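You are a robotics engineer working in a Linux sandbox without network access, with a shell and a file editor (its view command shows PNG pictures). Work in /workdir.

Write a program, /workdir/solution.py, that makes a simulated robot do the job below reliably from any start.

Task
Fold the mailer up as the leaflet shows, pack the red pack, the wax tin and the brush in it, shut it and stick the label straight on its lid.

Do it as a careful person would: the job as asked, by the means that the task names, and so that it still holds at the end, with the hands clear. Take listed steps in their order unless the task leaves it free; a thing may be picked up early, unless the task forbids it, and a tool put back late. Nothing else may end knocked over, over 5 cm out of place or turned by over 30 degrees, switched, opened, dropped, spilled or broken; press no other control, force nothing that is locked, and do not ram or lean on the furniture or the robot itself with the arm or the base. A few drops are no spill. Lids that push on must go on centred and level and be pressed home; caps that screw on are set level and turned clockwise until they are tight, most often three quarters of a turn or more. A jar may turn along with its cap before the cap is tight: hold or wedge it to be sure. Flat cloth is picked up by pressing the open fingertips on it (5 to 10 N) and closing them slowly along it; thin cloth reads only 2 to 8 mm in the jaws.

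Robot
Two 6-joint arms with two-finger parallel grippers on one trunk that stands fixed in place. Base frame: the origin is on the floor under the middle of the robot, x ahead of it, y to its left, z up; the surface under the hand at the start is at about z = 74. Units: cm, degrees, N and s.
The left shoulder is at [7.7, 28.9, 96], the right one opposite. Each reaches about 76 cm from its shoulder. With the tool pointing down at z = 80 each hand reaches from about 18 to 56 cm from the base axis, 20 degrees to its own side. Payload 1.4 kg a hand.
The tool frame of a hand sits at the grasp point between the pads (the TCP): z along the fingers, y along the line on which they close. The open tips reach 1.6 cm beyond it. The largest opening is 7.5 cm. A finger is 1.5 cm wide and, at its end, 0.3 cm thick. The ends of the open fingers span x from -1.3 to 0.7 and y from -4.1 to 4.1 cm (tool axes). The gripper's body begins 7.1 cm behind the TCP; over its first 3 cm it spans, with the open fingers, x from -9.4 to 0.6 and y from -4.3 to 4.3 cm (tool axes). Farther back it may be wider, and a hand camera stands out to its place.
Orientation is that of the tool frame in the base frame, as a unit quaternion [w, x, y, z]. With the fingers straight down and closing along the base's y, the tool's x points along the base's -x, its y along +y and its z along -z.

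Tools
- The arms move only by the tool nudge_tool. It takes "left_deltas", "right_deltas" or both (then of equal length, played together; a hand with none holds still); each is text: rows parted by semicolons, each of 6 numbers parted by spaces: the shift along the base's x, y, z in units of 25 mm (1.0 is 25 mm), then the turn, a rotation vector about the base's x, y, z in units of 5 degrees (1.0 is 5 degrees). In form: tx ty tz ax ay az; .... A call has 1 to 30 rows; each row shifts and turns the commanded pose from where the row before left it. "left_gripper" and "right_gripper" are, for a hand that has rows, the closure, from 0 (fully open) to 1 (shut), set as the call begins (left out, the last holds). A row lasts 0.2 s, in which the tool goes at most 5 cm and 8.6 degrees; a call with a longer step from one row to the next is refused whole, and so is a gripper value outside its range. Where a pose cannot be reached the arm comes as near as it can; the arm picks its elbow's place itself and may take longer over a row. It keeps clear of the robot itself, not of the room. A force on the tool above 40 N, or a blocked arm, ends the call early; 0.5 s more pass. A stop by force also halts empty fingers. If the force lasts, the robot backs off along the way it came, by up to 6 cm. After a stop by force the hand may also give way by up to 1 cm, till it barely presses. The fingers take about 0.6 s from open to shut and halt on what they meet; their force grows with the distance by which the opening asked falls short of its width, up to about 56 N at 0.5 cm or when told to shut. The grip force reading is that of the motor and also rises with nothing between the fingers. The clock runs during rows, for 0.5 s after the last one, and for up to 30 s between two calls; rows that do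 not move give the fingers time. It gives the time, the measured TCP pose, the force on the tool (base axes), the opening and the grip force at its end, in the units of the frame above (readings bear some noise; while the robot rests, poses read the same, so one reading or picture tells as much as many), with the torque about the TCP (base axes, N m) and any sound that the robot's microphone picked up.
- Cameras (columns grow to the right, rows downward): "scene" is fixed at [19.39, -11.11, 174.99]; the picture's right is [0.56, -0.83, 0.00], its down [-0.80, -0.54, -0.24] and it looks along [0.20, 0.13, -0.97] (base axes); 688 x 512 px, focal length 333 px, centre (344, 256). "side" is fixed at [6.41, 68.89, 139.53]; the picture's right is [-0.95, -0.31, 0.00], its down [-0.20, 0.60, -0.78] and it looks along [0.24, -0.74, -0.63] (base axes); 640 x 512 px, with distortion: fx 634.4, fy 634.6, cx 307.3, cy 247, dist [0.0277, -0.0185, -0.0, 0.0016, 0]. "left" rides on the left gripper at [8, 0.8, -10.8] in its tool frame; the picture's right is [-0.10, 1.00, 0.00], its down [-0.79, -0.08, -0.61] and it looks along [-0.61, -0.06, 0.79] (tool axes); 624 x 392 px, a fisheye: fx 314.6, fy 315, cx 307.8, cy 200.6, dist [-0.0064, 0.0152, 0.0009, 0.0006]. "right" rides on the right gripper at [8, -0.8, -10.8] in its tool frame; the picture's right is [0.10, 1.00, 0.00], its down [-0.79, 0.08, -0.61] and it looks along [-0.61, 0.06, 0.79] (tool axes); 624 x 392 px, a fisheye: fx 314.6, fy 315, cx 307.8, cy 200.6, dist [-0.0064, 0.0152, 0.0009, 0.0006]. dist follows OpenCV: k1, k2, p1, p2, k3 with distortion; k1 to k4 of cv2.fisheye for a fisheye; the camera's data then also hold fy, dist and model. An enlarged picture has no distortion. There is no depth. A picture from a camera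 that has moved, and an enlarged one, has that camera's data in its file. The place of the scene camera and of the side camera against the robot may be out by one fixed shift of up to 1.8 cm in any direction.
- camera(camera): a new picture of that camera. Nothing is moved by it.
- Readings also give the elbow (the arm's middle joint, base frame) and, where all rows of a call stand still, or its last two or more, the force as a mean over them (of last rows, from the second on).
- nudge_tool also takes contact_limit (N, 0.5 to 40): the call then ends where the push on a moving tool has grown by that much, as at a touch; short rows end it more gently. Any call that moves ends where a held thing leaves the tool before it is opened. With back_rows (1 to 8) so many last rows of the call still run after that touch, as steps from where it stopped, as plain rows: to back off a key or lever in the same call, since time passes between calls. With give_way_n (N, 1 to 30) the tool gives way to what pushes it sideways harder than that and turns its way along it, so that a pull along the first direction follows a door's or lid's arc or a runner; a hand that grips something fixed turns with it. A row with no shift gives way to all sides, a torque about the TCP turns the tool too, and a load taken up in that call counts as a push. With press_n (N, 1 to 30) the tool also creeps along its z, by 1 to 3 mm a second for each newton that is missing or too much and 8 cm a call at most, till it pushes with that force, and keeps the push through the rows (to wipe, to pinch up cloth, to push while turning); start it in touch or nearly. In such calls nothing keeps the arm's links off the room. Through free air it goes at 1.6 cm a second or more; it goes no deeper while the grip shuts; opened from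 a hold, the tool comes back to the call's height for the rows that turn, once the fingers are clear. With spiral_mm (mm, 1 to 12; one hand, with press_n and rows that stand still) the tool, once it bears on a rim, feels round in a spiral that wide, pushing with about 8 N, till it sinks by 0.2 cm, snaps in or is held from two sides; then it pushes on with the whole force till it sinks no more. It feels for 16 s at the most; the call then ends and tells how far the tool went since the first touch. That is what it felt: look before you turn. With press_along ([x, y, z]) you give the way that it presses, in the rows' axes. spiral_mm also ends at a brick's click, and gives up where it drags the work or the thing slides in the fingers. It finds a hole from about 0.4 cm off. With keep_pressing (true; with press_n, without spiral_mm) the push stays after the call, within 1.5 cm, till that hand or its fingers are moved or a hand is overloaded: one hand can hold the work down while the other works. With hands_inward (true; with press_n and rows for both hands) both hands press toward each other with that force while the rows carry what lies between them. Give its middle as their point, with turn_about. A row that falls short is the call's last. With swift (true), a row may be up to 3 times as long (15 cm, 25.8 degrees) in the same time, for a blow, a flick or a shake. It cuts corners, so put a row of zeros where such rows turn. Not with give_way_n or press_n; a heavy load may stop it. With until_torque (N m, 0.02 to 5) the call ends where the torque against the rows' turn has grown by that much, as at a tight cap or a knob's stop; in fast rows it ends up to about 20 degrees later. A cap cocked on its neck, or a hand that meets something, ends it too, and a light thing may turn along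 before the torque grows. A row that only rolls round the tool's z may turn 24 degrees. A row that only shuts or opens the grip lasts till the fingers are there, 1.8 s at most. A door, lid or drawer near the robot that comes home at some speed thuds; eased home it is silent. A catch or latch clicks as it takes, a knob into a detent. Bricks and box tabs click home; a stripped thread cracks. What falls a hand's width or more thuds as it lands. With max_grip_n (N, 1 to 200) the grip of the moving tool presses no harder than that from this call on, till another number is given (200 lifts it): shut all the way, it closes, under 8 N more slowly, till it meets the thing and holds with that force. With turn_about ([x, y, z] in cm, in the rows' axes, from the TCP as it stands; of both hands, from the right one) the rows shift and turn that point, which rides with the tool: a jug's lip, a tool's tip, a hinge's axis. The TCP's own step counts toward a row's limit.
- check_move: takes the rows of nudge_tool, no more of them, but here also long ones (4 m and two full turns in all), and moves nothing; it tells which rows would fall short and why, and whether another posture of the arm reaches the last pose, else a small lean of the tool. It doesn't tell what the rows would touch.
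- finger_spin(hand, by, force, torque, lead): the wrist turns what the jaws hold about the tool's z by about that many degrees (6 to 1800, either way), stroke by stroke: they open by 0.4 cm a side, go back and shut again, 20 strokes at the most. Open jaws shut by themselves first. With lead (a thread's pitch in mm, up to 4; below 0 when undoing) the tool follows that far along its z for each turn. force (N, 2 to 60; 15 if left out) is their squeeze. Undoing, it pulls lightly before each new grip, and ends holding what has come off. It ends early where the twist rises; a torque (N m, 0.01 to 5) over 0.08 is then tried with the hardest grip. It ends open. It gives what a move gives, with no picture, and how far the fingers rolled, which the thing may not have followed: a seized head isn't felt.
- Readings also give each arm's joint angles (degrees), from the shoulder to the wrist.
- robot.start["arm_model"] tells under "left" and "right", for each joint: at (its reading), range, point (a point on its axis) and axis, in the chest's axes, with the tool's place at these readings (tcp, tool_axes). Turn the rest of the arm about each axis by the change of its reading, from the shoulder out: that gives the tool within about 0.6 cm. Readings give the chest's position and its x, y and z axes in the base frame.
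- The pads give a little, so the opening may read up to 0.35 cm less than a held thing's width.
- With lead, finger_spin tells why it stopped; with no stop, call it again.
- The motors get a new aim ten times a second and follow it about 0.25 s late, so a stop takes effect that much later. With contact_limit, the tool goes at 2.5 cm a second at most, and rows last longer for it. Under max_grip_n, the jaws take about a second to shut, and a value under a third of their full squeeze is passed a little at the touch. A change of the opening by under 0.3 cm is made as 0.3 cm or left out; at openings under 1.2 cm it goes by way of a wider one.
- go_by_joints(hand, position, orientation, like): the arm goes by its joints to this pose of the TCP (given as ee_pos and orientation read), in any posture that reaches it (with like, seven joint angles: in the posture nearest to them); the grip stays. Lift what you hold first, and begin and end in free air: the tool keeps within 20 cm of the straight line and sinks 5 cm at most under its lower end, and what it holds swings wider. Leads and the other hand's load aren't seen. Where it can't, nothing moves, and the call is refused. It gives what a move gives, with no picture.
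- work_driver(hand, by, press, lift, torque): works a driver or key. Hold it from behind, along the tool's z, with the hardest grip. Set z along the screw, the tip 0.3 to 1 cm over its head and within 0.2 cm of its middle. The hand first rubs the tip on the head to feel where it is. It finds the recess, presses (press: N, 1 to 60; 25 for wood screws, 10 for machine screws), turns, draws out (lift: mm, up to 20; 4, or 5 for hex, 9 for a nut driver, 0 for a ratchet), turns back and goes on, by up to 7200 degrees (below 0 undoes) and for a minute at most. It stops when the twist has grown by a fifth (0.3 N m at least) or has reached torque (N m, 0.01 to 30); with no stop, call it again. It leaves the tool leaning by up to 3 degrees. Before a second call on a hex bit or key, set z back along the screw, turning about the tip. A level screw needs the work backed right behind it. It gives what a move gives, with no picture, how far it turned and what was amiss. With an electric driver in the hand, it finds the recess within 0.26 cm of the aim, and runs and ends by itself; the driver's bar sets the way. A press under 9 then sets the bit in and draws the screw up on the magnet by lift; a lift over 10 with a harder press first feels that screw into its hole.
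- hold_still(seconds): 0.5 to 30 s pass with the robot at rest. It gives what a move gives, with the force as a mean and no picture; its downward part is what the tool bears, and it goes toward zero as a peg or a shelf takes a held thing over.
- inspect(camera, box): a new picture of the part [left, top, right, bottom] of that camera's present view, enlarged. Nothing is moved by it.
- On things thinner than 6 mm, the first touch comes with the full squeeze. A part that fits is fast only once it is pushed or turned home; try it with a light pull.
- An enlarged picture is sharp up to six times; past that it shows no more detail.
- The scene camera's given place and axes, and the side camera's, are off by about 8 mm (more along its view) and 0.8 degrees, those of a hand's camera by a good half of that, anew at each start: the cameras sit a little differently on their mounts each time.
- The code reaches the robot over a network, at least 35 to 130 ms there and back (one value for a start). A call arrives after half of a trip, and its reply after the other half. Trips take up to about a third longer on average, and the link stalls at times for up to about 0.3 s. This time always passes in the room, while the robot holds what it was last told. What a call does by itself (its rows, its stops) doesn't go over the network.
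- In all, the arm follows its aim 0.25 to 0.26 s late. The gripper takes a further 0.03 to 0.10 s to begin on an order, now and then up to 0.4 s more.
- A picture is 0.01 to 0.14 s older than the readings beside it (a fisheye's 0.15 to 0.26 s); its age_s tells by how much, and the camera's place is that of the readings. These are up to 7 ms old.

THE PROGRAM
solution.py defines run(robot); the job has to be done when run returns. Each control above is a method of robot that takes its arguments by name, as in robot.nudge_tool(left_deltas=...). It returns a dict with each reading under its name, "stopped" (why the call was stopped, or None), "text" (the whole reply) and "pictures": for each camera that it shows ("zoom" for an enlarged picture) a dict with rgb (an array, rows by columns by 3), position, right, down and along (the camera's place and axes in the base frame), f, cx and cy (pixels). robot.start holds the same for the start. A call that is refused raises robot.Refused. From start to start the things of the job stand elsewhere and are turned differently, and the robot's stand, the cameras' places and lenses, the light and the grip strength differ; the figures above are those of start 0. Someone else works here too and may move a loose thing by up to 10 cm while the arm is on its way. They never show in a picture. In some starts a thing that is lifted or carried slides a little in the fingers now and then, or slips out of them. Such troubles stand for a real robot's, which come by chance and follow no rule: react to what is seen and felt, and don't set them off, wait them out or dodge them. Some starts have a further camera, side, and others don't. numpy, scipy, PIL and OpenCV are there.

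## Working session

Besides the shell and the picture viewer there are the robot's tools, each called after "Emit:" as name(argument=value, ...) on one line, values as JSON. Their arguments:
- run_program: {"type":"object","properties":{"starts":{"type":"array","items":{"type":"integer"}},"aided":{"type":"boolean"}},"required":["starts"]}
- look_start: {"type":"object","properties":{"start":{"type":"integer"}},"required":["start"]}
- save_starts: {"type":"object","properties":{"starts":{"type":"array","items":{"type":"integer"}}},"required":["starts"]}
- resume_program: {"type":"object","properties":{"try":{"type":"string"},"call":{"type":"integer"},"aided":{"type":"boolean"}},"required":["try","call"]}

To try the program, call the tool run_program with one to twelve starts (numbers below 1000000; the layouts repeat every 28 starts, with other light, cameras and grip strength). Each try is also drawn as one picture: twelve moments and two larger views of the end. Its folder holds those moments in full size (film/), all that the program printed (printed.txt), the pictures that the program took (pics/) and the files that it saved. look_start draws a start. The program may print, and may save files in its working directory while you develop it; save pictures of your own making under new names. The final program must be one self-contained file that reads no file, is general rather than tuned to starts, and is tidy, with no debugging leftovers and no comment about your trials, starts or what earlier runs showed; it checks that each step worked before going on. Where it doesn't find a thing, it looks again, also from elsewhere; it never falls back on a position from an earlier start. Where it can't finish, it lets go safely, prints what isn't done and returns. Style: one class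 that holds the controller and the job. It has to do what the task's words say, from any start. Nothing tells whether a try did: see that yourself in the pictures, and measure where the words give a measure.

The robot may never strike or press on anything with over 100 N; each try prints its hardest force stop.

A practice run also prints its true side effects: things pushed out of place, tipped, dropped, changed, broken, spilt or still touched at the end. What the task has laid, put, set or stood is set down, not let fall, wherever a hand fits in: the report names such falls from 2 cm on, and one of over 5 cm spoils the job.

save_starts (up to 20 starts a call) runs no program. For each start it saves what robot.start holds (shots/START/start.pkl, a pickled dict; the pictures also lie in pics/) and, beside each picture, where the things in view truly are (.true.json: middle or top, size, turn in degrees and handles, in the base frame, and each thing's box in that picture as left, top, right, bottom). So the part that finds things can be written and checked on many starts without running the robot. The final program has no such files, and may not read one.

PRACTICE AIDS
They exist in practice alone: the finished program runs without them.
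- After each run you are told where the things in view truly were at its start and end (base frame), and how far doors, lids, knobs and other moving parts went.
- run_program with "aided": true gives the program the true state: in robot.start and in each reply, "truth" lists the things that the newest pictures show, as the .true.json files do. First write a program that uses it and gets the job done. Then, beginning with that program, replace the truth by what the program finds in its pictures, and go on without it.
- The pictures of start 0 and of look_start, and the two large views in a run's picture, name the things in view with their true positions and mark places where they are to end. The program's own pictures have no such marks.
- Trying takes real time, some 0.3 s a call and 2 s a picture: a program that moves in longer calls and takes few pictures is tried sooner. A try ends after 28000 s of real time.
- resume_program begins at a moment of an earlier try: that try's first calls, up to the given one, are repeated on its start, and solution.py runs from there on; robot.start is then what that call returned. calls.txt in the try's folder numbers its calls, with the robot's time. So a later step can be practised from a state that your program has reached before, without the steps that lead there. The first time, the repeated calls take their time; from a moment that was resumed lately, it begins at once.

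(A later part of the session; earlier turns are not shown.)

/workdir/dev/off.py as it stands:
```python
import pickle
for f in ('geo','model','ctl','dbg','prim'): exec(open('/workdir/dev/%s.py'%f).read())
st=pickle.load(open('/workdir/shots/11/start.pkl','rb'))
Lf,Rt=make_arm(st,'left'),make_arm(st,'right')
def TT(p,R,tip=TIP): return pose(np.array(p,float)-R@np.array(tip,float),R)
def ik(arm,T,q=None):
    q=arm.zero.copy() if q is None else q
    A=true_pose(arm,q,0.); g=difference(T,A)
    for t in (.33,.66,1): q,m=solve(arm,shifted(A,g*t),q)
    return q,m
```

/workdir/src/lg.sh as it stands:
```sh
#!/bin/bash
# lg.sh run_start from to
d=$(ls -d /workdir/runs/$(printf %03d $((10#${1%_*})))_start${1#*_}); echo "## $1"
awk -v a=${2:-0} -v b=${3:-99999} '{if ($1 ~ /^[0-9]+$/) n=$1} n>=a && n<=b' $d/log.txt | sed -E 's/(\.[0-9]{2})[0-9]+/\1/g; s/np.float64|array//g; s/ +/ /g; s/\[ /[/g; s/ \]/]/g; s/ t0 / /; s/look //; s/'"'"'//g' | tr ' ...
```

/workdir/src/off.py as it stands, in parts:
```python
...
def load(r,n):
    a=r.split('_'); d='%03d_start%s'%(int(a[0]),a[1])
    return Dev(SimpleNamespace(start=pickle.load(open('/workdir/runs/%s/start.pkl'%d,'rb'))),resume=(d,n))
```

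```bash
cd /workdir/runs; grep -B2 "carry_item" */log.txt | grep -v "^--" | cut -c1-150 | tail -60; grep -l "DONE packing" */log.txt | wc -l
```

```text
120_start5/log.txt-755 held right 0.0
120_start5/log.txt:  Trouble the right hand does not hold what it should carry_item
120_start5/log.txt-764 there red pack 0.87 [0.2 0. ]
120_start5/log.txt-766 held right 0.0
120_start5/log.txt:  Trouble the right hand does not hold what it should carry_item
120_start5/log.txt-775 there red pack 0.77 [-0.2 -0.2]
120_start5/log.txt-777 held right 0.04
120_start5/log.txt:  Trouble the right hand does not hold what it should carry_item
120_start5/log.txt-786 there red pack 0.82 [-0.5  0. ]
120_start5/log.txt-788 held right 0.0
120_start5/log.txt:  Trouble the right hand does not hold what it should carry_item
120_start5/log.txt-797 there red pack 0.85 [ 0.2 -0.2]
120_start5/log.txt-799 held right 0.0
120_start5/log.txt:  Trouble the right hand does not hold what it should carry_item
120_start7/log.txt-694 there red pack 0.9 [0.5 0. ]
120_start7/log.txt-696 held right 0.0
120_start7/log.txt:  Trouble the right hand does not hold what it should carry_item
120_start7/log.txt-705 there red pack 0.9 [ 0.8 -0.2]
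120_start7/log.txt-707 held right 0.05
120_start7/log.txt:  Trouble the right hand does not hold what it should carry_item
120_start7/log.txt-716 there red pack 0.9 [0.6 0. ]
120_start7/log.txt-718 held right 0.0
120_start7/log.txt:  Trouble the right hand does not hold what it should carry_item
120_start7/log.txt-727 there red pack 0.9 [0.8 0. ]
120_start7/log.txt-729 held right 0.0
120_start7/log.txt:  Trouble the right hand does not hold what it should carry_item
120_start8/log.txt-857 there red pack 0.92 [0.2 0. ]
120_start8/log.txt-859 held right 0.0
120_start8/log.txt:  Trouble the right hand does not hold what it should carry_item
120_start8/log.txt-868 there red pack 0.93 [0.6 0. ]
120_start8/log.txt-870 held right 0.0
120_start8/log.txt:  Trouble the right hand does not hold what it should carry_item
120_start8/log.txt-879 there red pack 0.92 [ 0.6 -0.2]
120_start8/log.txt-881 held right 0.06
120_start8/log.txt:  Trouble the right hand does not hold what it should carry_item
120_start8/log.txt-890 there red pack 0.92 [ 0.8 -0.2]
120_start8/log.txt-892 held right 0.0
120_start8/log.txt:  Trouble the right hand does not hold what it should carry_item
132_start11/log.txt-578 SOUND heard: thud
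132_start11/log.txt-582 held right 0.0
132_start11/log.txt:  Trouble the right hand does not hold what it should carry_item
132_start11/log.txt:  Trouble the wax tin was not found carry_item
132_start11/log.txt-653 look [39.3 -4.7 -4.8] t0 
132_start11/log.txt-657 look [39.3 -4.7 -4.8] t0 
132_start11/log.txt:  Trouble the wax tin was not found carry_item
132_start11/log.txt-727 look [39.3 -4.7 -4.8] t0 
132_start11/log.txt-731 look [39.3 -4.7 -4.8] t0 
132_start11/log.txt:  Trouble the wax tin was not found carry_item
132_start3/log.txt-311 held right 3.11
132_start3/log.txt-315 held right 2.69
132_start3/log.txt:  Trouble the right hand does not hold what it should carry_item
132_start3/log.txt-343 held right 3.18
132_start3/log.txt-347 held right 2.69
132_start3/log.txt:  Trouble the right hand does not hold what it should carry_item
132_start5/log.txt-104 held right 4.45
132_start5/log.txt-110 held right 0.0
132_start5/log.txt:  Trouble the right hand does not hold what it should carry_item
132_start9/log.txt-691 held right 4.41
132_start9/log.txt-698 held right 0.0
132_start9/log.txt:  Trouble the right hand does not hold what it should carry_item
32
```

```bash
cd /workdir/src; cat sight.py
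```

```text
GRID = np.stack(np.meshgrid(np.arange(12, 78, 0.5), np.arange(-52, 66, 0.5), TABLE, indexing="ij"), -1)[:, :, 0]


def sample(image, pixels):
    return ndimage.map_coordinates(image, [pixels[..., 1], pixels[..., 0]], order=1, mode="constant")


def fill(image, pixels, value=1):
    cv2.fillPoly(image, [np.round(np.clip(pixels, -5000, 5000) * 16).astype(np.int32)], value, shift=4)
    return image


def make_view(picture, camera, hidden=()):
    """A picture with its colours measured against the table's, and `card`: 1 on cardboard, -1 off it, 0 where unsure."""
    rgb = cv2.GaussianBlur(picture["rgb"].astype(np.float32), (0, 0), 0.8) + 8
    some = rgb[::4, ::4].reshape(-1, 3)
    plain = some[np.ptp(np.log(some), axis=1) < 0.24]
    plain = plain[plain[:, 1] > max(70, 0.5 * np.percentile(some[:, 0], 95))]
    red, green, blue = np.moveaxis(rgb / (np.median(plain, 0) if len(plain) > 100 else np.percentile(some[:, 0], 95)), 2, 0)
    card = np.clip(np.log(red / blue) / 0.23 - 1, -1, 1)
    sure = (np.abs(np.log(red * blue / green ** 2) + 0.1) < 0.35) & (red > np.where(card > 0, 0.2, 0.55))
    view = SimpleNamespace(picture=picture, camera=camera, red=red, green=green, blue=blue, maps={},
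                           card=(card * sure).astype(np.float32), seen=np.ones(card.shape, np.float32))
    if picture.get("model") == "fisheye":
        view.seen = cv2.circle(0 * view.seen, (int(picture["cx"]), int(picture["cy"])), int(picture["f"]), 1, -1)
    for points in hidden:
        view.seen[solid_mask(view, points) > 0] = 0
    view.card *= np.maximum(view.seen, (card > 0) & (red > 0.45))
    return view


@lru_cache(None)
def panel_rim(name):
    """Points around a panel of the flat blank, each followed by one just outside, one farther along and one above."""
    outline = PANELS[name].outline
    if cv2.contourArea(outline.astype(np.float32), True) < 0:
        outline = outline[::-1]
    rim = []
    for a, b in zip(outline, np.roll(outline, -1, 0)):
        along = np.r_[unit(b - a), 0]
        for point in np.linspace(a, b, int(np.linalg.norm(b - a) / 0.6) + 1, endpoint=False):
            rim.append(np.r_[point, CARD / 2] + CARD / 2 * np.array([0 * UP, np.cross(along, UP), along, UP]))
    return np.array(rim)


def mailer_rims(folds):
    return np.vstack([carry(panel_frame(name, folds), panel_rim(name)) for name in PANELS])


def mailer_mask(view, pixels):
    mask = np.zeros(view.card.shape, np.uint8)
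    for outline in np.split(pixels, np.cumsum([len(panel_rim(name)) for name in PANELS])[:-1]):
        fill(mask, outline)
    return mask


def covered(evidence, mask):
    return cv2.mean(evidence, mask)[0] * cv2.countNonZero(mask)


def pixel_size(view, point):
    return np.linalg.norm(point - view.camera[:3, 3]) / view.picture["f"]


def mailer_score(views, frame, rims):
    """Square centimetres of cardboard, less those of other things, that the mailer would cover in the views."""
    points = carry(frame, rims[:, 0])
    return sum(covered(view.card, mailer_mask(view, project(view.picture, view.camera, points))) * pixel_size(view, frame[:3, 3]) ** 2
               for view in views)


def find_edges(view, camera, rims, reach):
    """For the rim points on the silhouette, how many pixels farther out the cardboard really ends."""
    pixels = project(view.picture, camera, rims)
    out, along, above = np.moveaxis(pixels[:, 1:] - pixels[:, :1], 1, 0)
    normals = unit(along[:, ::-1] * (1, -1))
    normals *= np.sign((normals * out).sum(1))[:, None]
    facing = np.sign(((rims[:, 3] - rims[:, 0]) * (camera[:3, 3] - rims[:, 0])).sum(1))
    pixels = pixels[:, 0] + above * facing[:, None]
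    mask = mailer_mask(view, pixels).astype(np.float32)
    chosen = np.flatnonzero((sample(1 - mask, pixels[:, None] + normals[:, None] * vec(3, 6)[:, None]).min(1) > 0.9)
                            & (sample(mask, pixels - 4 * normals) > 0.9))
    offsets = np.arange(-reach - 4, reach + 4.1, 0.5)
    profiles = sample(view.card, pixels[chosen, None] + normals[chosen, None] * offsets[:, None])
    windows = np.lib.stride_tricks.sliding_window_view(profiles, 17, axis=1)
    strength = np.minimum(windows[..., :4].mean(2), -windows[..., -4:].mean(2)) + 0.25 * (windows[..., 6] - windows[..., 10])
    best = (strength - 0.1 * np.abs(offsets[8:-8]) / reach).argmax(1)
    found = strength.max(1) > 0.6
    windows = windows[np.arange(len(best)), best][found]
    high, low = windows[:, :3].mean(1), windows[:, -3:].mean(1)
    misses = offsets[best[found]] - 0.25 + 0.5 * (windows.sum(1) - 17 * low) / np.maximum(high - low, 0.5)
    telling = (np.abs(profiles[:, [0, -1]]).min(1) > 0.5) | found
    return chosen[found], normals[chosen[found]], misses, telling.sum()


def fit_outline(views, model, spread, reaches=(1.2, 0.8, 0.5, 0.3, 0.25)):
    """Fit the terms of `model(view, terms)`, which gives a camera pose and rim points, to the cardboard's edges."""
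    terms, prior = np.zeros(len(spread)), np.diag(np.asarray(spread, float) ** -2)
    for reach in reaches:
        slopes, misses, telling = [], [], 0
        for view in views:
            camera, rims = model(view, terms)
            size = pixel_size(view, rims[:60, 0].mean(0))
            chosen, normals, miss, count = find_edges(view, camera, rims, max(2, round(reach / size)))
            models = [model(view, terms + step) for step in np.vstack([0 * terms, 0.01 * np.eye(len(terms))])]
            across = np.array([(project(view.picture, camera, rims[chosen, 0]) * normals).sum(1) for camera, rims in models])
            slopes.append((across[1:] - across[0]).T / 0.01 * size)
            misses.append(miss * size)
            telling += count
        slopes, misses, step = np.vstack(slopes), np.concatenate(misses), 0 * terms
        for _ in range(5):
            weighted = slopes.T / (1 + ((misses - slopes @ step) / (reach / 3)) ** 2) / 0.15 ** 2
            step = np.linalg.solve(weighted @ slopes + prior, weighted @ misses - prior @ terms)
        terms = terms + step
    return SimpleNamespace(terms=terms, weight=weighted @ slopes, count=len(misses), share=len(misses) / max(telling, 1))


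def place_camera(view, rims, doubt):
    """Where a camera must be to see the mailer as it does, with its aim in doubt by some degrees."""
    points, outside = rims[::4, 0], rims[::4, 0] + 8 * (rims[::4, 1] - rims[::4, 0])
    free = sample(mailer_mask(view, project(view.picture, view.camera, rims[:, 0])), project(view.picture, view.camera, outside)) == 0
    pairs = np.array([points + 0.6 * (points - outside), points - 0.6 * (points - outside)])[:, free]
    soft = cv2.GaussianBlur(view.card, (0, 0), 3)
    steps = np.linspace(-doubt, doubt, 2 * int(min(doubt + 2, 6)) + 1)
    cameras = [view.camera @ pose(rotation=turn(angles)) for angles in block(steps, steps, steps[::2])]
    start = max(cameras, key=lambda camera: vec(1, -1) @ sample(soft, project(view.picture, camera, pairs)).sum(1))
    fit = fit_outline([view], lambda view, terms: (shifted(start, terms), rims), np.repeat([1.2, doubt / 2], 3), (1.5, 1.2, 0.8, 0.5, 0.3, 0.25))
    fit.camera = shifted(start, fit.terms)
    return fit


def search_mailer(views, places, folds):
    """The place near one of those given at which the mailer's shape best covers the cardboard in the views."""
    rims = mailer_rims(folds)

    def score(place):
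        return mailer_score(views, on_table(*place), rims)

    return max((climb(score, start, (2, 2, 8)) for start in sorted(places, key=score)[-4:]), key=lambda found: found[1])[0]


def fit_mailer(views, places, folds, loose):
    """The mailer's place and folds in the views; the `loose` folds may be at any angle, the others are nearly known."""
    folds, place = dict(folds), places[0]
    for starts in (places, None):
        place = search_mailer(views, [place] if starts is None else starts, folds)
        for name in loose:
            angles = np.r_[folds[name], 0, folds["back wall"]] if name == "base" else np.r_[folds[name], np.arange(-12, 125, 6)]
            folds[name] = max(angles, key=lambda angle: mailer_score(views, on_table(*place), mailer_rims({**folds, name: angle}))
                              - 0.01 * abs(angle - angles[0]))

    def state(terms):
        return on_table(*place + terms[:3]), {name: folds[name] + change for name, change in zip(PANELS, terms[3:])}

    @lru_cache(None)
    def rims(*terms):
        box, angles = state(terms)
        return carry(box, mailer_rims(angles))

    def model(view, terms):
        errors = terms[3 + len(PANELS):].reshape(-1, 6)[[other is view for other in views]][0]
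        return shifted(view.camera, errors), rims(*terms[:3 + len(PANELS)])

    spread = [2, 2, 8] + [12 if name in loose else 0.7 for name in PANELS] + [0.1, 0.1, 0.1, 0.25, 0.25, 0.25] * len(views)
    fit = fit_outline(views, model, spread)
    fit.box, fit.folds = state(fit.terms)
    return fit


def find_fingertips(pictures, mount):
    """Pixels of the two open fingertips, which stay put in all pictures of a hand's camera."""
    brightness = np.percentile([picture["rgb"][..., 0] for picture in pictures], 70, axis=0)
    tips = []
    for left, top in project(pictures[0], mount, FINGER_ENDS).astype(int) - 20:
        patch = cv2.resize(brightness[top:top + 40, left:left + 40], None, fx=4, fy=4)
        dark = np.argwhere(patch <= (patch[0].mean() + np.percentile(patch, 3)) / 2)
        tips.append((dark[dark[:, 0] < dark[0, 0] + 8].mean(0)[::-1] + 0.5) / 4 - 0.5 + (left, top))
    return np.array(tips)


def climb(score, start, steps, rounds=4):
    """Pattern search for the terms with the highest score."""
    terms, steps = np.array(start, float), np.diag(steps).astype(float)
    best = score(terms)
    while rounds:
        trials = terms + np.vstack([steps, -steps])
        scores = [score(trial) for trial in trials]
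        if max(scores) > best:
            terms, best = trials[np.argmax(scores)], max(scores)
        else:
            steps, rounds = steps / 2, rounds - 1
    return terms, best


def evidence(view, name):
    """For each pixel, from -1 to 1, how much it looks like the named thing; 0 where it is hidden."""
    if name not in view.maps:
        redness, warmth = np.log(view.red / view.green), np.log(view.red / view.blue)
        dark = np.minimum((0.5 - np.maximum(view.red, view.green)) / 0.08, (redness + 0.3) / 0.1)
        likeness = {
            "red pack": lambda: np.minimum((redness - 0.55) / 0.2, (redness - 0.7 * warmth) / 0.1),
            "wax tin": lambda: np.minimum((-redness - 0.28) / 0.12, (warmth - redness) / 0.06),
            "brush": lambda: np.minimum(np.maximum(dark, (redness - 0.3) / 0.05), (0.2 + 0.6 * warmth - redness) / 0.1),
            "wood": lambda: np.minimum(np.minimum(redness - 0.18, view.red - 0.52) / 0.05, (0.2 + 0.6 * warmth - redness) / 0.1),
            "label feeder": lambda: np.where(view.green > 1.15, 0, dark + 0.6),
            "label": lambda: np.minimum((view.blue - 0.8) / 0.2, (0.3 - warmth) / 0.2),
            "leaflet": lambda: (warmth - 0.07) / 0.05 * (view.red > 0.5),
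            "table": lambda: np.minimum((0.15 - np.abs(warmth) - np.abs(redness)) / 0.05, (view.green - 0.55) / 0.1),
        }[name]()
        likeness = np.clip(likeness, -1, 1).astype(np.float32)
        if name == "red pack":
            lettering = int(4 / pixel_size(view, np.r_[view.camera[:2, 3], TABLE])) | 1
            likeness = cv2.morphologyEx(likeness, cv2.MORPH_CLOSE, cv2.getStructuringElement(cv2.MORPH_ELLIPSE, (lettering, lettering)))
        view.maps[name] = likeness * view.seen
    return view.maps[name]


def top_view(views, name, height):
    """The share of the views in which each place of GRID, at this height, looks like the named thing."""
    found, seen = 0, 0.3
    for view in views:
        points = GRID + UP * height
        pixels = project(view.picture, view.camera, points)
        rays = view.camera[:3, 3] - points
        weight = sample(view.seen, pixels) * unit(rays)[..., 2] ** 2 * (rays @ view.camera[:3, 2] < 0)
        found, seen = found + weight * (sample(evidence(view, name), pixels) + 1) / 2, seen + weight
    return found / seen


def solid_mask(view, points):
    mask = np.zeros(view.card.shape, np.uint8)
    points = points[unit(points - view.camera[:3, 3]) @ view.camera[:3, 2] > 0.25]
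    if len(points) < 3:
        return mask
    return fill(mask, cv2.convexHull(project(view.picture, view.camera, points).astype(np.float32))[:, 0])


def fit_solid(views, name, places):
    """The best of the places for a loose thing, refined, and how much more it looks like the thing there than around."""
    body, label = np.maximum(solid_points(name), (-99, -99, TIN_RIM if name == "wax tin" else 0)), carry(LABEL_SEAT, LABEL)

    def total(place, points, kind=None):
        return sum(covered(evidence(view, kind) if kind else view.seen, solid_mask(view, carry(on_table(*place), points))) for view in views)

    def score(place):
        return total(place, body, name) + (3 * total(place, label, "label") if name == "label feeder" else 0)

    place, best = max((climb(score, start, (1, 1, 10), 5) for start in sorted(places, key=score)[-3 if name == "label feeder" else -1:]),
                      key=lambda found: found[1])
    wider = body * (1.6, 1.6, 1)
    around = (total(place, wider, name) - total(place, body, name)) / (total(place, wider) - total(place, body) + 1)
    share = ((best - 100) / (total(place, body) + 100) - around) / 2
    if name == "brush":
        share *= min(1, 6 * (total(place, body, "wood") / (total(place, body) + 1) + 1))
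    return on_table(*place), share


def find_thing(views, name, allowed):
    """Where a loose thing stands among the allowed places of GRID, or None."""
    size = SOLIDS[name].max(0)
    found = top_view(views, name, size[2] - 0.3)
    radius = np.linalg.norm(block(*[np.arange(-9, 9.1, 0.5)] * 2, 0), axis=1).reshape(37, 37)
    inside, ring = radius < size[1], np.abs(radius - 1.2 * size[0] - 1.2) < 0.5
    score = cv2.filter2D(found, -1, inside / inside.sum() - 1.5 * ring / ring.sum()) * allowed
    peaks = np.argwhere((score == ndimage.maximum_filter(score, 13)) & (score > 0.1))
    starts, least = (block((0, -3, 3), (0, -4, 4), (-30, 0, 30)), 0.72) if name == "label feeder" else (block(0, 0, range(-90, 90, 20)), 0.25)
    fits = [fit_solid(views, name, starts + (*GRID[i, j, :2], 0)) for i, j in sorted(peaks, key=lambda peak: score[tuple(peak)])[-4:]]
    frame, share = max(fits, key=lambda fit: fit[1], default=(None, 0))
    return frame if share > least else None


def find_leaflet(views, box):
    """Where the leaflet stands behind the blank."""
    for view in views:
        evidence(view, "leaflet")[mailer_mask(view, project(view.picture, view.camera, carry(box, mailer_rims({})[:, 0]))) > 0] = -1
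    return fit_solid(views, "leaflet", block(box[0, 3] + np.arange(28, 50, 5), np.arange(-24, 25, 8), (-20, 0, 20)))[0]


def find_label(views, frame):
    """The pose of the label, seen against the lid near the given frame, or None."""
    def placed(terms):
        return frame @ about(LABEL[0], (0, terms[3], 0)) @ pose((*terms[:2], 0), turn((0, 0, terms[2])))

    def contrast(view, terms):
        inner, outer = (solid_mask(view, carry(placed(terms), LABEL + border * np.sign(LABEL))) for border in (0, 0.7))
        return cv2.mean(view.card, outer & ~inner)[0] - cv2.mean(view.card, inner)[0]

    def score(terms):
        return sum(contrast(view, terms) for view in views) - (terms[3] / 80) ** 2

    starts = np.pad(block((0, -1.5, 1.5), (0, -1.5, 1.5), (0, -12, 12)), ((0, 0), (0, 1)))
    terms = climb(score, max(starts, key=score), (0.6, 0.6, 6, 6), 5)[0]
    return placed(terms) if any(contrast(view, terms) > 0.7 for view in views) else None


def robot_cover(arm, tool, own):
    """Clouds of points whose hulls cover what an arm hides, from its own camera or from another."""
    fingers = [part.points for part in hand_parts(arm.side, round(arm.width, 1))[:6]]
    clouds = [carry(tool, (points[:, None] + block((0, 0.4), (-0.25, 0.4), (0, 0.3)) * vec(1, np.sign(points[:, 1].mean()), 1)).reshape(-1, 3))
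              for points in fingers]
    clouds.append(carry(tool, block((-9.4, -4, 0.6), np.linspace(-7.5, 7.5, 5), (-9, -5))))
    if not own:
        spikes = unit(block(*[(-1, 0, 1)] * 3))
        clouds += [ball[:3] + spikes * (ball[3] + 1) for ball in np.vstack([arm_balls(arm, arm.angles), hand_balls(tool)[8:]])]
    return clouds + [block((4, 16.7), arm.side * (y + vec(0, 2.5, 5)), (79.2, 86.2)) for y in range(0, 42, 4)]
```

```bash
cd /workdir/src; ./lg.sh 132_5 89 135; ./lg.sh 132_9 661 780; ./lg.sh 132_3 300 385; ls /workdir/runs/132_start9/film | head -20; ls /workdir/runs | tail -5; cat /workdir/runs/132_start9/printed.txt; cat model.py | sed -n 1,157p
```

```text
## 132_5
89 DONE finding the things|93 there red pack 0.96 [5.1 -2.3]|99 there red pack 0.91 [0.1 0.]|101 table [-0.4 -0.1 -0.2]|104 held right 4.45|110 held right 0.0| Trouble the right hand does not hold what it should carry_item|128 there red pack 0.92 [-0.1 0.]|130 table [-0.3 -0. -0.2]|133 held right 4.45|
## 132_9
661 [41.8 -2. 3.5] |661 DONE folding the mailer|664 held right 0.86|669 [37.9 -4.1 -0.5] |677 [37.9 -4.1 -0.5] |681 [37.9 -4.1 -0.5] |686 there red pack 0.88 [0. 0.]|688 table [-0.4 -0. -0.4]|691 held right 4.41|698 held right 0.0| Trouble the right hand does not hold what it should carry_item|718 there red pack 0.89 [0. 0.]|720 table [-0.2 0.1 -0.3]|723 held right 4.43|731 held right 4.43|737 [37.5 -3.4 -3.5] |742 there wax tin 0.77 [0.1 -0.1]|744 table [-0.2 0.4 -0.3]|747 held right 4.86|753 held right 4.86|759 [37.5 -3.2 -3.5] |764 there brush 0.72 [-0.5 -0.1]|766 table [-0.2 -0. -0.3]|769 held right 3.31|774 held right 3.31|776 DONE packing it|
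## 132_3
301 [39.9 2.9 4.8] FW=86 LFE=-8 RFE=-8|306 there brush 0.74 [-0.1 0.]|308 table [-0.4 -0.1 -0.2]|311 held right 3.11|315 held right 2.69| Trouble the right hand does not hold what it should carry_item|338 there brush 0.73 [-0.2 -0.2]|340 table [-0.1 -0. -0.2]|343 held right 3.18|347 held right 2.69| Trouble the right hand does not hold what it should carry_item|368 there brush 0.7 [-0.2 -0.2]|370 table [-0.3 -0.1 0.]|373 held right 3.29|378 held right 3.29|385 held right 0.24|
00_0s.png
01_52s.png
02_107s.png
03_168s.png
04_262s.png
05_401s.png
06_553s.png
07_721s.png
08_888s.png
09_1103s.png
10_1295s.png
11_1579s.png
132_start4
132_start5
132_start6
132_start7
132_start9
Stopped: the label cannot be reached. Not done: labelling it.
942 1652
{'nudge_tool': 1358.2, 'camera': 127.9, 'inspect': 25.3, 'go_by_joints': 52.7, 'tr': 4} 64


UP = vec(0, 0, 1)
CARD = 0.3
LID = 6.45
TIP = vec(-0.25, 0, 1.55)
FINGER_ENDS = np.array([(0.52, -3.9, 1.43), (0.52, 3.9, 1.43)])


def tip_at(point, rotation, tip=TIP):
    """The tool pose that puts a point of the hand on the given point."""
    return pose(np.asarray(point, float) - rotation @ tip, rotation)


def mailer_panels():
    """The blank in its own frame (x toward the lid, y to the left): parent, hinge and outline of each panel.

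    The base's hinge is its rear edge, about which the lid's weight can tip it up.
    """
    panels = {}

    def add(name, parent, out, distance, outline):
        out = vec(*out, 0)
        panels[name] = SimpleNamespace(parent=parent, out=out, axis=np.cross(out, UP), point=out * distance + UP * CARD / 2,
                                       outline=np.array(outline, float), length=(np.array(outline) @ out[:2]).max() - distance)

    def whole(half):
        return half + [(x, -y) for x, y in half[::-1]]

    add("base", None, (-1, 0), -5.65, whole([(-5.65, 9.82), (5.65, 9.82)]))
    add("front wall", "base", (-1, 0), 5.65, whole([(-10.9, 0.3), (-11.3, 0.9), (-11.9, 1.15), (-11.9, 9.5), (-5.65, 9.5)]))
    add("back wall", "base", (1, 0), 5.65, whole([(5.65, 9.5), (11.95, 9.5)]))
    add("lid", "back wall", (1, 0), 11.95, whole([(11.95, 8.7), (22.6, 8.7)]))
    add("tuck flap", "lid", (1, 0), 22.6, whole([(22.6, 8.15), (26, 8.15), (27.1, 7.85), (27.95, 7.05), (28.3, 5.9)]))
    for hand, side in zip(HANDS, (1, -1)):
        ear = np.array([(5.95, 9.5), (5.95, 14.2), (6.3, 14.65), (10.2, 14.65), (11.5, 12.3), (11.75, 9.5)])
        for name, parent, distance, outline in (
                ("front ear", "front wall", 9.5, ear * (-1, 1)), ("back ear", "back wall", 9.5, ear),
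                ("outer wall", "base", 9.82, [(-5.75, 9.82), (-5.75, 16.13), (5.75, 16.13), (5.75, 9.82)]),
                ("wall top", hand + " outer wall", 16.13, [(-5.35, 16.13), (-5.32, 16.8), (5.32, 16.8), (5.35, 16.13)]),
                ("inner wall", hand + " wall top", 16.8, [(-5.32, 16.8), (-5.05, 22.8), (5.05, 22.8), (5.32, 16.8)]),
                ("lid wing", "lid", 8.7, [(12.2, 8.7), (12.5, 10.3), (13.4, 11.7), (14.7, 12.9), (16.6, 14), (20.2, 14), (21.9, 8.7)])):
            add(hand + " " + name, parent, (0, side), distance, np.multiply(outline, (1, side)))
    return panels


PANELS = mailer_panels()


@lru_cache(4096)
def hinge_motion(name, angle):
    return about(PANELS[name].point, PANELS[name].axis * angle)


def panel_frame(name, folds):
    """The motion that takes a panel from the flat blank to where the folds put it."""
    return np.eye(4) if name is None else panel_frame(PANELS[name].parent, folds) @ hinge_motion(name, folds.get(name, 0.0))


def beside(panel, along, distance, height):
    """A point at some distance outside a panel's hinge."""
    return np.r_[(panel.point + panel.out * distance)[:2] + along, height]


def block(xs, ys, zs):
    return np.array(np.meshgrid(xs, ys, zs), float).reshape(3, -1).T


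@lru_cache(None)
def panel_points(name, step=0.7):
    """Points all over a panel of the flat blank."""
    outline = PANELS[name].outline
    rim = [np.linspace(a, b, int(np.linalg.norm(b - a) / step) + 2) for a, b in zip(outline, np.roll(outline, 1, 0))]
    grid = block(*(np.arange(low, high, 1.5 * step) for low, high in zip(outline.min(0), outline.max(0))), 0)[:, :2]
    inner = [p for p in grid if cv2.pointPolygonTest(outline.astype(np.float32), tuple(p), False) > 0]
    return np.insert(np.vstack(rim + inner), 2, CARD / 2, 1)


@lru_cache(None)
def hand_parts(side, width):
    """Convex pieces of a hand in its tool frame; the first two are the fingertips."""
    cuts = ((1.55, -1.0, 0.3), (0, -1.8, 0.6), (-3, -5.2, 1.6), (-5.5, -9.5, 2.4))
    parts = [np.vstack([block((heel, 0.5), (k * width / 2, k * (width / 2 + thick)), z) for z, heel, thick in pair])
             for pair in zip(cuts, cuts[1:]) for k in (1, -1)]
    parts += [block((-9.4, 0.6), (-4.3, 4.3), (-10.5, -5.5)), block((-7, -2), (-5.25 - width / 2, 0), (-7.5, -5)),
              block((-7.2, -1.6), (-2.8, 2.8), (-21, -10.5)), block((-2, 9), (-1.5, 1.5), (-13.5, -11.5)),
              block((7.5, 10.5), (0.8 * side - 1.5, 0.8 * side + 1.5), (-13.5, -10.5))]
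    return [ConvexHull(part) for part in parts]


def hand_gaps(side, tool, width, points, first=0):
    """About how far each of the points is from the hand; below zero where it lies inside."""
    local = carry(inverse(tool), points)
    return np.min([(part.equations[:, :3] @ local.T + part.equations[:, 3:]).max(0) for part in hand_parts(side, round(width, 1))[first:]], 0)


def clearance(side, tool, width, points, first=0):
    return hand_gaps(side, tool, width, points, first).min()


def hand_corners(side, tool, width, first=0):
    return carry(tool, np.vstack([part.points for part in hand_parts(side, round(width, 1))[first:]]))


def balls(points, radius=0.0):
    return np.c_[points, np.full(len(points), radius)]


def arm_balls(arm, angles):
    """Balls that cover the links from the shoulder to the wrist."""
    tool, places, axes = chain(arm, angles)
    wrist = carry(tool, (-4.4, 0, -16.6))
    return balls(np.vstack([np.linspace(places[1], places[2], 6), np.linspace(places[2], places[3], 8),
                            (places[3] + wrist) / 2, wrist - 5.5 * axes[4]]), 4.3)


def hand_balls(tool):
    """Balls that cover a hand."""
    return np.vstack([balls(carry(tool, block((-7, -2), (-4, 0, 3), -7.5)), 3.5), balls(carry(tool, block(-2, (-2, 2), -2)), 3.2),
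                      balls(carry(tool, block((-4.4, 0, 3, 6, 9), 0, -12)), 2.8)])


def room(arm, angles, width, obstacles, first=0):
    """How far an arm at these angles is from the nearest of the obstacles, given as balls."""
    tool = true_pose(arm, angles, 0.0)
    links = arm_balls(arm, angles)[6:]
    gap = (cdist(links[:, :3], obstacles[:, :3]) - links[:, 3:] - obstacles[:, 3]).min()
    near = obstacles[np.linalg.norm(obstacles[:, :3] - carry(tool, (-1, 0, -9)), axis=1) - obstacles[:, 3] < 18]
    if len(near):
        gap = min(gap, (hand_gaps(arm.side, tool, width, near[:, :3], first) - near[:, 3]).min())
    return min(gap, hand_corners(arm.side, tool, width, first)[:, 2].min() - TABLE, 4.0)


CHEST = block((16.5, 13), np.arange(-42, 42, 1.5), (79.2, 81.5, 84, 86.2))
ITEMS = ("red pack", "wax tin", "brush")
LABEL = block((-4.25, 4.25), (-2.5, 2.5), 0)
LABEL_SEAT = pose((-4.05, 0, 7.5))
# Corner points of the loose things, each in a frame on the table under its middle, and their foot's middle for the leaflet.
TIN_RIM = 1.0
SOLIDS = {
    "red pack": block((-3.1, 3.1), (-2.25, 2.25), (0, 1.7)),
    "wax tin": np.array([(*2.5 * cos_sin(angle), z) for angle in range(0, 360, 20) for z in (0, 1.7)]),
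    "brush": np.vstack([block((-3.5, 3.5), (-1.7, 1.7), (0, 1.0)), block((-3.1, 3.1), (-1.4, 1.4), 1.8)]),
    "label feeder": block((-5.9, 5.9), (-6, 6), (0, 7.5)),
    "leaflet": np.vstack([block(0, (-20, 20), 0), block(12, (-20, 20), 26.5)]),
}


@lru_cache(None)
def solid_points(name):
    """Points on and in a loose thing, about a centimetre apart."""
    corners = SOLIDS[name]
    if name == "leaflet":
        return np.linspace(np.linspace(*corners[:2], 25), np.linspace(*corners[2:], 25), 18).reshape(-1, 3)
    grid = block(*(np.linspace(low, high, int(high - low) + 1) for low, high in zip(corners.min(0), corners.max(0))))
    faces = ConvexHull(corners).equations
    return np.vstack([corners, grid[np.abs((grid @ faces[:, :3].T + faces[:, 3]).max(1)) < 0.3]])
```

```bash
cd /workdir/src; cat v2.py lib.py; python3 - <<'E'
import pickle
f=open('/workdir/runs/132_start11/views.pkl','rb')
L=[]
while True:
    try: r=pickle.load(f)
    except EOFError: break
    if r['n']>565 and r['n']<660: L.append((r['n'],r['name'])); t=r['truth'].get('wax tin')
print(L); print(t)
E
```

```text
# v2.py run cols scale n n n ...
from lib import *
a=sys.argv[1:]; ims=[]
for d in recs(a[0]):
    if str(d['n']) in a[3:]:
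        im=mk(d).picture['rgb'].copy(); im=(255*(im/255.)**.7).astype(np.uint8); cv2.putText(im,'%d %s'%(d['n'],d['name']),(5,25),0,.9,(255,255,0),2); ims.append(im)
show(ims,int(a[1]),float(a[2]))
import pickle,sys,time,glob
for f in('geo','model','sight','const'): exec(open(f'/workdir/src/{f}.py').read())
sys.path.append('/workdir/dev'); from u import mont
np.set_printoptions(precision=2,suppress=True,linewidth=200)
def rundir(r): 
    a=str(r).split('_'); return sorted(glob.glob('/workdir/runs/%s_start%s'%('*' if a[0]=='l' else '%03d'%int(a[0]),a[1] if a[1:] else '*')))[-1]
def recs(r):
    f=open(rundir(r)+'/views.pkl','rb'); o=[]
    while f.peek(1): o.append(pickle.load(f))
    return o
def mk(d):
    p=dict(d['picture']); p['rgb']=cv2.imdecode(p['rgb'],1)[...,::-1].copy(); v=make_view(p,d['camera'])
    v.seen*=np.unpackbits(d['seen'])[:v.card.size].reshape(v.card.shape); v.card*=np.maximum(v.seen,(v.card>0)&(v.red>.45)); v.d=d; return v
def draw(v,box=None,folds=None,ev=False):
    d=v.d; im=v.picture['rgb'].copy() if ev is False else np.repeat((np.clip(v.card if ev is True else ev,-1,1)*127+128).astype(np.uint8)[...,None],3,2)
    box=d['box'] if box is None else box
    if box is not None:
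        for q in project(v.picture,v.camera,carry(box,mailer_rims(d['folds'] if folds is None else folds)[:,0])): cv2.circle(im,tuple(np.clip(q,-9,999).round().astype(int)),1,(255,0,255))
    cv2.putText(im,'%d %s'%(d['n'],d['name']),(5,25),0,.9,(255,255,0),2); return im
def show(ims,n=3,k=.7): mont(ims,'/workdir/tmp/a.png',n,k)
[(566, 'right'), (569, 'right'), (571, 'right'), (586, 'right'), (588, 'right'), (590, 'right'), (592, 'right'), (594, 'right'), (596, 'right'), (598, 'scene'), (600, 'right'), (602, 'right'), (604, 'right'), (606, 'right'), (608, 'right'), (611, 'right'), (613, 'scene'), (615, 'right'), (617, 'right'), (619, 'right'), (621, 'right'), (623, 'right'), (625, 'right'), (627, 'scene'), (629, 'right'), (631, 'right'), (633, 'right'), (635, 'right'), (637, 'right'), (640, 'right'), (642, 'scene'), (651, 'scene'), (652, 'left'), (653, 'right'), (655, 'scene'), (656, 'left'), (657, 'right')]
{'name': 'wax tin', 'centre': [55.1, -28.5, 76.5], 'size': [5.0, 5.0, 1.7], 'yaw': 160.0, 'tilt': 90, 'foot_top_z': [73.0, 80.0]}
```

```bash
cd /workdir/src; python3 v2.py 132_11 2 0.9 569 586 590 592
```

```text
(no output)
```

View /workdir/tmp/a.png

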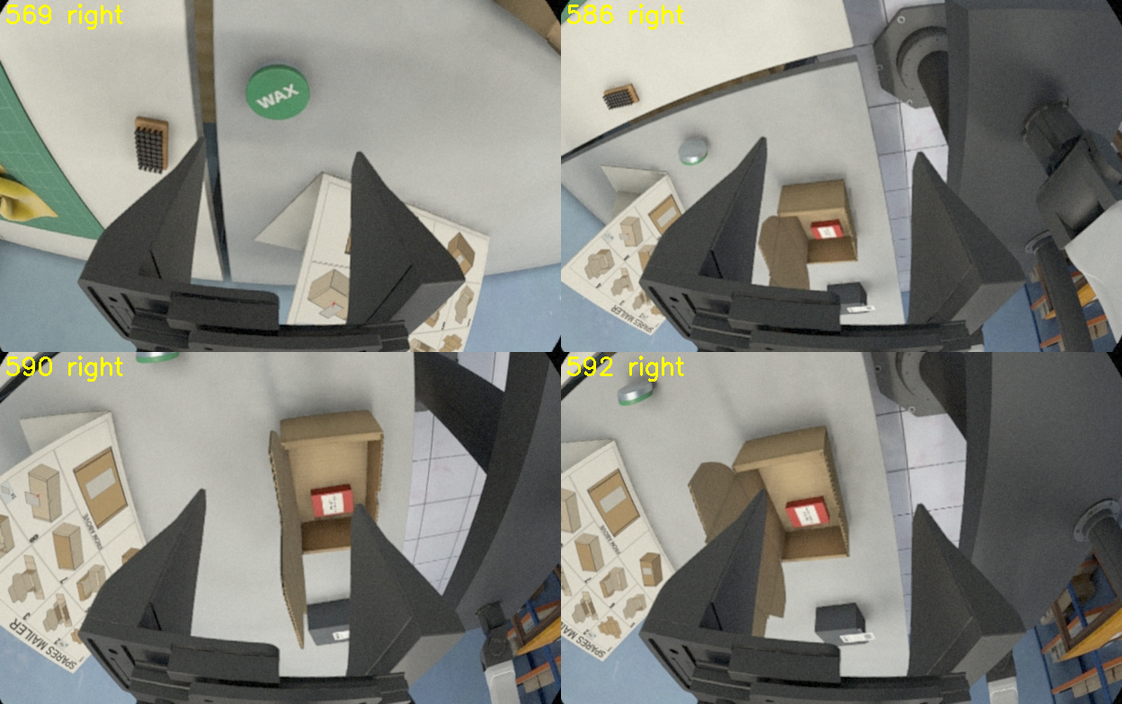

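```bash
cd /workdir/src; cat off.py t6.py dry.py; sed -n 1,188p geo.py; ls /workdir/runs/132_start9 | grep state9
```

```text
import sys,os,warnings; warnings.simplefilter('ignore')
os.makedirs('/workdir/tmp/off',exist_ok=True); os.chdir('/workdir/tmp/off')
exec(open('/workdir/solution.py').read())
def load(r,n):
    a=r.split('_'); d='%03d_start%s'%(int(a[0]),a[1])
    return Dev(SimpleNamespace(start=pickle.load(open('/workdir/runs/%s/start.pkl'%d,'rb'))),resume=(d,n))
from dry import *
import dry
sys.path.append('/workdir/dev'); from lay import truth
fr=lambda t:on_table(*t['centre'][:2],t['yaw']+90)
print(np.allclose(label_hold(40,-15,-1),turn((0,40,0))@turn((0,0,-15))@turn((-90,0,0))@turn((0,-90,0))@np.diag([-1.,1,-1])))
def mk(n,fast):
    s=Dry(n,fast); T=truth(n);  s.box=fr(T['mailer']); s.things={k:fr(T[k]) for k in ITEMS if k in T}; s.things['label feeder']=fr(T['label'])@pose((4,0,0)); s.things['leaflet']=on_table(61,0,15); s.bare=GRID[...,0]>20; return s
if sys.argv[1]=='l':
  for n in range(28):
    s=mk(n,True); s.box=on_table(39,-3,0); s.log=lambda *a:print(n,a[1][0],*a[2:6],a[6][2],end=' | ')
    try: s.plan_label()
    except Trouble: print(n,'NONE',end=' | ')
else:
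  s=mk(int(sys.argv[1]),False)
  s.anchor=lambda a:setattr(a,"adrift",False); s.view=lambda *a:None; s.sight_feeder=lambda:1; s.truth={}; s.log=lambda *a:print(*a,end=" ") if a[0]=="sight" else 0; s.seat_tabs=lambda a:setattr(s,"clicked",True); s.scan=lambda a:[]; dry.find_thing=lambda v,n,a:s.things[n]; dry.find_label=lambda v,f:f; dry.fit_solid=lambda v,n,p:(s.things[n],1)
  def look(*N,**k):
    for n in N:
        if 'ear' in n or n=='front wall': s.folds[n]=min(s.folds[n]+40,90)
        if n=="tuck flap" and s.folds["lid"]>40 and len(N)>1: s.folds[n]=50
    if s.folds['back wall']<70: s.folds['back wall']=min(s.folds['back wall'],max(s.tops+[0])*.43 if s.tops and not N else 99)
    print(*N,place_of(s.box).round(),round(s.j3),round(s.gap,1),*np.round(s.tops),end=' | '); s.reset()
  s.look=look; s.park(s.left); s.park(s.right)
  try:
    for f in (s.fold_up,s.pack,s.shut,s.label): f(); print(f.__name__,time.process_time())
  except Trouble as e:
    print('\n',e,[f.name for f in traceback.extract_tb(e.__traceback__)])
    for a in s.arms.values():
        ob=s.obstacles(a); T=s.aimed(a); g=hand_gaps(a.side,T,7.5,ob[:,:3])-ob[:,3]; print(a.aim.round(),T[:3,3],room(a,a.aim,7.5,ob),g.min(),ob[g.argmin()])
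import sys,pickle,os; os.chdir('/workdir/tmp')
exec(open('/workdir/solution.py').read())
class Mock:
    class Refused(Exception): pass
    def __init__(s,n): s.start=pickle.load(open(f'/workdir/shots/{n}/start.pkl','rb'))
    def hold_still(s,seconds): return None
PL=block((16.5,14,11),np.arange(-42,42,1.5),(79.2,81.5,84,86.2))
class Dry(MailerJob):
    def __init__(s,n=11,fast=True):
        MailerJob.__init__(s,Mock(n)); s.fast=fast; s.reset()
    def reset(s): s.j3=0; s.gap=9; s.marg=99; s.tops=[]; s.path=[]
    def take(s,r): return r and MailerJob.take(s,r)
    def play(s,aims,push=None,grip=None,within=None,**k):
        for h,A in aims.items():
            a=s.arms[h]; a.aim=a.angles=A[-1]; a.width=max(0,(grip or {}).get(h,a.width)); a.push=(push or {}).get(h,np.zeros(3))
            for q in A[:0:-2]:
                T=true_pose(a,q,0.); s.j3=max(s.j3,q[2]); s.gap=min(s.gap,clearance(a.side,T,a.width,PL)); s.path.append((h,T,a.width,q))
    def travel(s,a,goal,grip=None,*x,**k):
        if not s.fast: return MailerJob.travel(s,a,goal,grip,*x,**k)
        q=s.postures(a,goal)
        if q is None: raise Trouble('reach %s %s'%(a.name,goal[:3,3]))
        s.play({a.name:[a.aim,q]},grip=None if grip is None else {a.name:grip})
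    def reach_of(s,*a): s.tops.append(MailerJob.reach_of(s,*a)); return s.tops[-1]
    def look(s,*a,**k): pass
    log=peek=held=save=has_moved=look
import re
import numpy as np
import cv2
from contextlib import suppress
from functools import lru_cache, partial
from itertools import cycle, product
from types import SimpleNamespace
from scipy import ndimage
from scipy.optimize import least_squares
from scipy.spatial import ConvexHull, KDTree
from scipy.sparse.csgraph import dijkstra
from scipy.spatial.distance import cdist
from scipy.spatial.transform import Rotation

HANDS = ("left", "right")
TABLE = 74.0
JOINTS = [0, 1, 3, 4, 5, 6]
# Degrees by which a joint trails its command, its play, and its servo gain in N m per degree.
FRICTION = np.array([0.3, 1.18, 0.85, 0.78, 0.68, 0.6])
DROOP = np.array([0.0, -0.25, -0.1, -0.1, -0.05, 0.0])
PLAY = np.array([0.22, 0.06, 0.02, 0.05, 0.05, 0.06])
GAIN = np.radians([80.0, 80.0, 80.0, 10.0, 10.0, 10.0])
# Error terms of an arm: joint zeros, camera mount (shift, turn), stand (shift, turn), sag of joints 2 to 5.
ERROR_MEAN = np.r_[0, 0.4, 0.2, np.zeros(9), 0.3, 0, 0.1, 0, -0.75, 0, 0.06, 0.03, 0.55, 1.15]
ERROR_SPREAD = np.r_[0.5, 0.8, 0.8, 2.5, 2.0, 3.0, [0.35] * 3, [0.3] * 3, 0.9, 0.3, 0.25, 0.15, 0.25, 0.05, 0.03, 0.04, 0.1, 0.2]


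def vec(*values):
    return np.array(values, float)


def unit(v):
    v = np.asarray(v, float)
    return v / np.maximum(np.linalg.norm(v, axis=-1, keepdims=True), 1e-12)


def turn(degrees):
    """Rotation matrix of a rotation vector in degrees."""
    return cv2.Rodrigues(np.radians(np.asarray(degrees, float)))[0]


def turn_of(matrix):
    return np.degrees(Rotation.from_matrix(matrix[:3, :3]).as_rotvec())


def pose(position=(0, 0, 0), rotation=None):
    result = np.eye(4)
    result[:3, 3] = position
    if rotation is not None:
        result[:3, :3] = rotation
    return result


def on_table(x, y, yaw=0.0):
    return pose((x, y, TABLE), turn((0, 0, yaw)))


def heading_of(vector):
    return np.degrees(np.arctan2(vector[1], vector[0]))


def place_of(frame):
    return vec(frame[0, 3], frame[1, 3], heading_of(frame[:, 0]))


def cos_sin(degrees):
    return vec(np.cos(np.radians(degrees)), np.sin(np.radians(degrees)))


def lean(arm, yaw=0.0, pitch=0.0, roll=0.0):
    """A hand pointing down, pitched forward, then rolled and turned toward the robot's middle."""
    return turn((0, 0, -arm.side * yaw)) @ turn((-arm.side * roll, 0, 0)) @ turn((0, -pitch, 0)) @ np.diag([-1.0, 1, -1])


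def label_hold(dip, skew, flip):
    """A hand on the faces of a label's end: dipped, skewed within the label's plane, and with its camera to one side."""
    return turn((0, dip, 0)) @ turn((0, 0, skew)) @ turn((90 * flip, 0, 0)) @ turn((0, 90, 0))


def about(point, degrees):
    """The motion that turns about an axis through a point."""
    rotation = turn(degrees)
    return pose(np.asarray(point, float) - rotation @ point, rotation)


def inverse(frame):
    return pose(-frame[:3, :3].T @ frame[:3, 3], frame[:3, :3].T)


def carry(frame, points):
    return np.asarray(points, float) @ frame[:3, :3].T + frame[:3, 3]


def difference(a, b):
    """Shift and turn that lead from pose b to pose a."""
    return np.r_[a[:3, 3] - b[:3, 3], turn_of(a[:3, :3] @ b[:3, :3].T)]


def shifted(frame, step):
    return pose(frame[:3, 3] + step[:3], turn(step[3:]) @ frame[:3, :3])


def chain(arm, angles):
    """Tool pose, joint places and joint axes at the given joint angles."""
    frame = np.eye(4)
    places, axes = [], []
    for point, axis, angle in zip(arm.points, arm.axes, angles - arm.zero):
        places.append(carry(frame, point))
        axes.append(frame[:3, :3] @ axis)
        frame = frame @ about(point, axis * angle)
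    return frame @ arm.tool, np.array(places), np.array(axes)


def weight_torques(arm, angles):
    tool, places, axes = chain(arm, angles)
    centres = np.array([places[1:3].mean(0), places[2:4].mean(0), places[3], places[4], carry(tool, [-4.4, 0, -12])])
    weights = vec(1.4, 1.0, 0.45, 0.4, 0.8) * 0.0981 * (vec(1, 2, 2, 3, 5) >= np.arange(6)[:, None])
    levers = weights @ centres - weights.sum(1)[:, None] * places
    return levers[:, 0] * axes[:, 1] - levers[:, 1] * axes[:, 0]


def true_pose(arm, angles, way, errors=None, load=None):
    """Where the tool really is at these motor readings, reached in the directions `way`."""
    errors = arm.errors if errors is None else errors
    load = weight_torques(arm, angles) if load is None else load
    sag = np.r_[0, errors[18:22], 0] * (load - vec(0, 11, 5.7, 0.6, 0, 0))
    stand = pose(errors[12:15]) @ about(vec(35, 0, 80), errors[15:18])
    return stand @ chain(arm, angles + errors[:6] + sag - PLAY * way)[0]


def solve(arm, goal, angles):
    """Motor angles near the given ones that bring the real tool to the goal, and the miss; the pitch gives way first."""
    angles, tip = np.array(angles, float), pose(1.5 * UP)
    scale = vec(1, 1, 1, 0.15, 0.025, 0.15)[:, None] * np.kron(np.eye(2), goal[:3, :3].T)
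    for _ in range(40):
        miss = scale @ difference(goal @ tip, true_pose(arm, angles, 0.0) @ tip)
        if np.linalg.norm(miss) < 0.01:
            break
        tool, places, axes = chain(arm, angles + arm.errors[:6])
        slope = scale @ np.c_[np.radians(np.cross(axes, (tool @ tip)[:3, 3] - places)), axes].T
        for _ in range(2):
            step = np.linalg.solve(slope.T @ slope + 2e-5 * np.eye(6), slope.T @ miss)
            slope[:, angles == np.where(step > 0, arm.limits[:, 1], arm.limits[:, 0])] = 0
        angles = np.clip(angles + step * min(1.0, 20 / np.abs(step).max()), arm.limits[:, 0], arm.limits[:, 1])
        if np.abs(step).max() < 0.02:
            break
    return angles, np.linalg.norm(miss)


def make_arm(start, name):
    model = start["arm_model"][name]
    chest = vec(0, 0, round(start["chest position"][2]))
    zero = np.array(model["at"])[JOINTS]
    return SimpleNamespace(
        name=name, side=1 if name == "left" else -1, zero=zero,
        limits=np.array(model["range"])[JOINTS] + vec(4, -4),
        points=np.array(model["point"])[JOINTS] + chest, axes=unit(np.array(model["axis"])[JOINTS]),
        tool=pose(model["tcp"] + chest, Rotation.from_matrix(np.array(model["tool_axes"]).T).as_matrix()),
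        errors=ERROR_MEAN.copy(), angles=zero.copy(), aim=zero.copy(), way=np.zeros(6), bias=np.zeros(6))


def read_pose(reply, name):
    w, x, y, z = reply[name + "_orientation"]
    return pose(reply[name + "_ee_pos"], Rotation.from_quat([x, y, z, w]).as_matrix())


def camera_pose(picture):
    axes = np.array([picture["right"], picture["down"], picture["along"]]).T
    return pose(picture["position"], Rotation.from_matrix(axes).as_matrix())


def project(picture, camera, points):
    """Pixels of points for a camera at the given pose."""
    x, y, z = np.moveaxis(carry(inverse(camera), points), -1, 0)
    k = picture.get("dist")
    if picture.get("model") == "fisheye":
        radius = np.hypot(x, y) + 1e-9
        angle = np.arctan2(radius, z)
        bent = angle * np.polyval([k[3], k[2], k[1], k[0], 1], angle ** 2) / radius
        x, y = x * bent, y * bent
    else:
        x, y = x / np.maximum(z, 1e-3), y / np.maximum(z, 1e-3)
        if k is not None:
            r2 = np.minimum(x * x + y * y, 1.5)
            gain = np.polyval([k[4], k[1], k[0], 1], r2)
            x, y = (x * gain + 2 * k[2] * x * y + k[3] * (r2 + 2 * x * x),
                    y * gain + 2 * k[3] * x * y + k[2] * (r2 + 2 * y * y))
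    return np.stack([picture["f"] * x + picture["cx"], picture.get("fy", picture["f"]) * y + picture["cy"]], -1)
state901.pkl
state904.pkl
state917.pkl
state930.pkl
```

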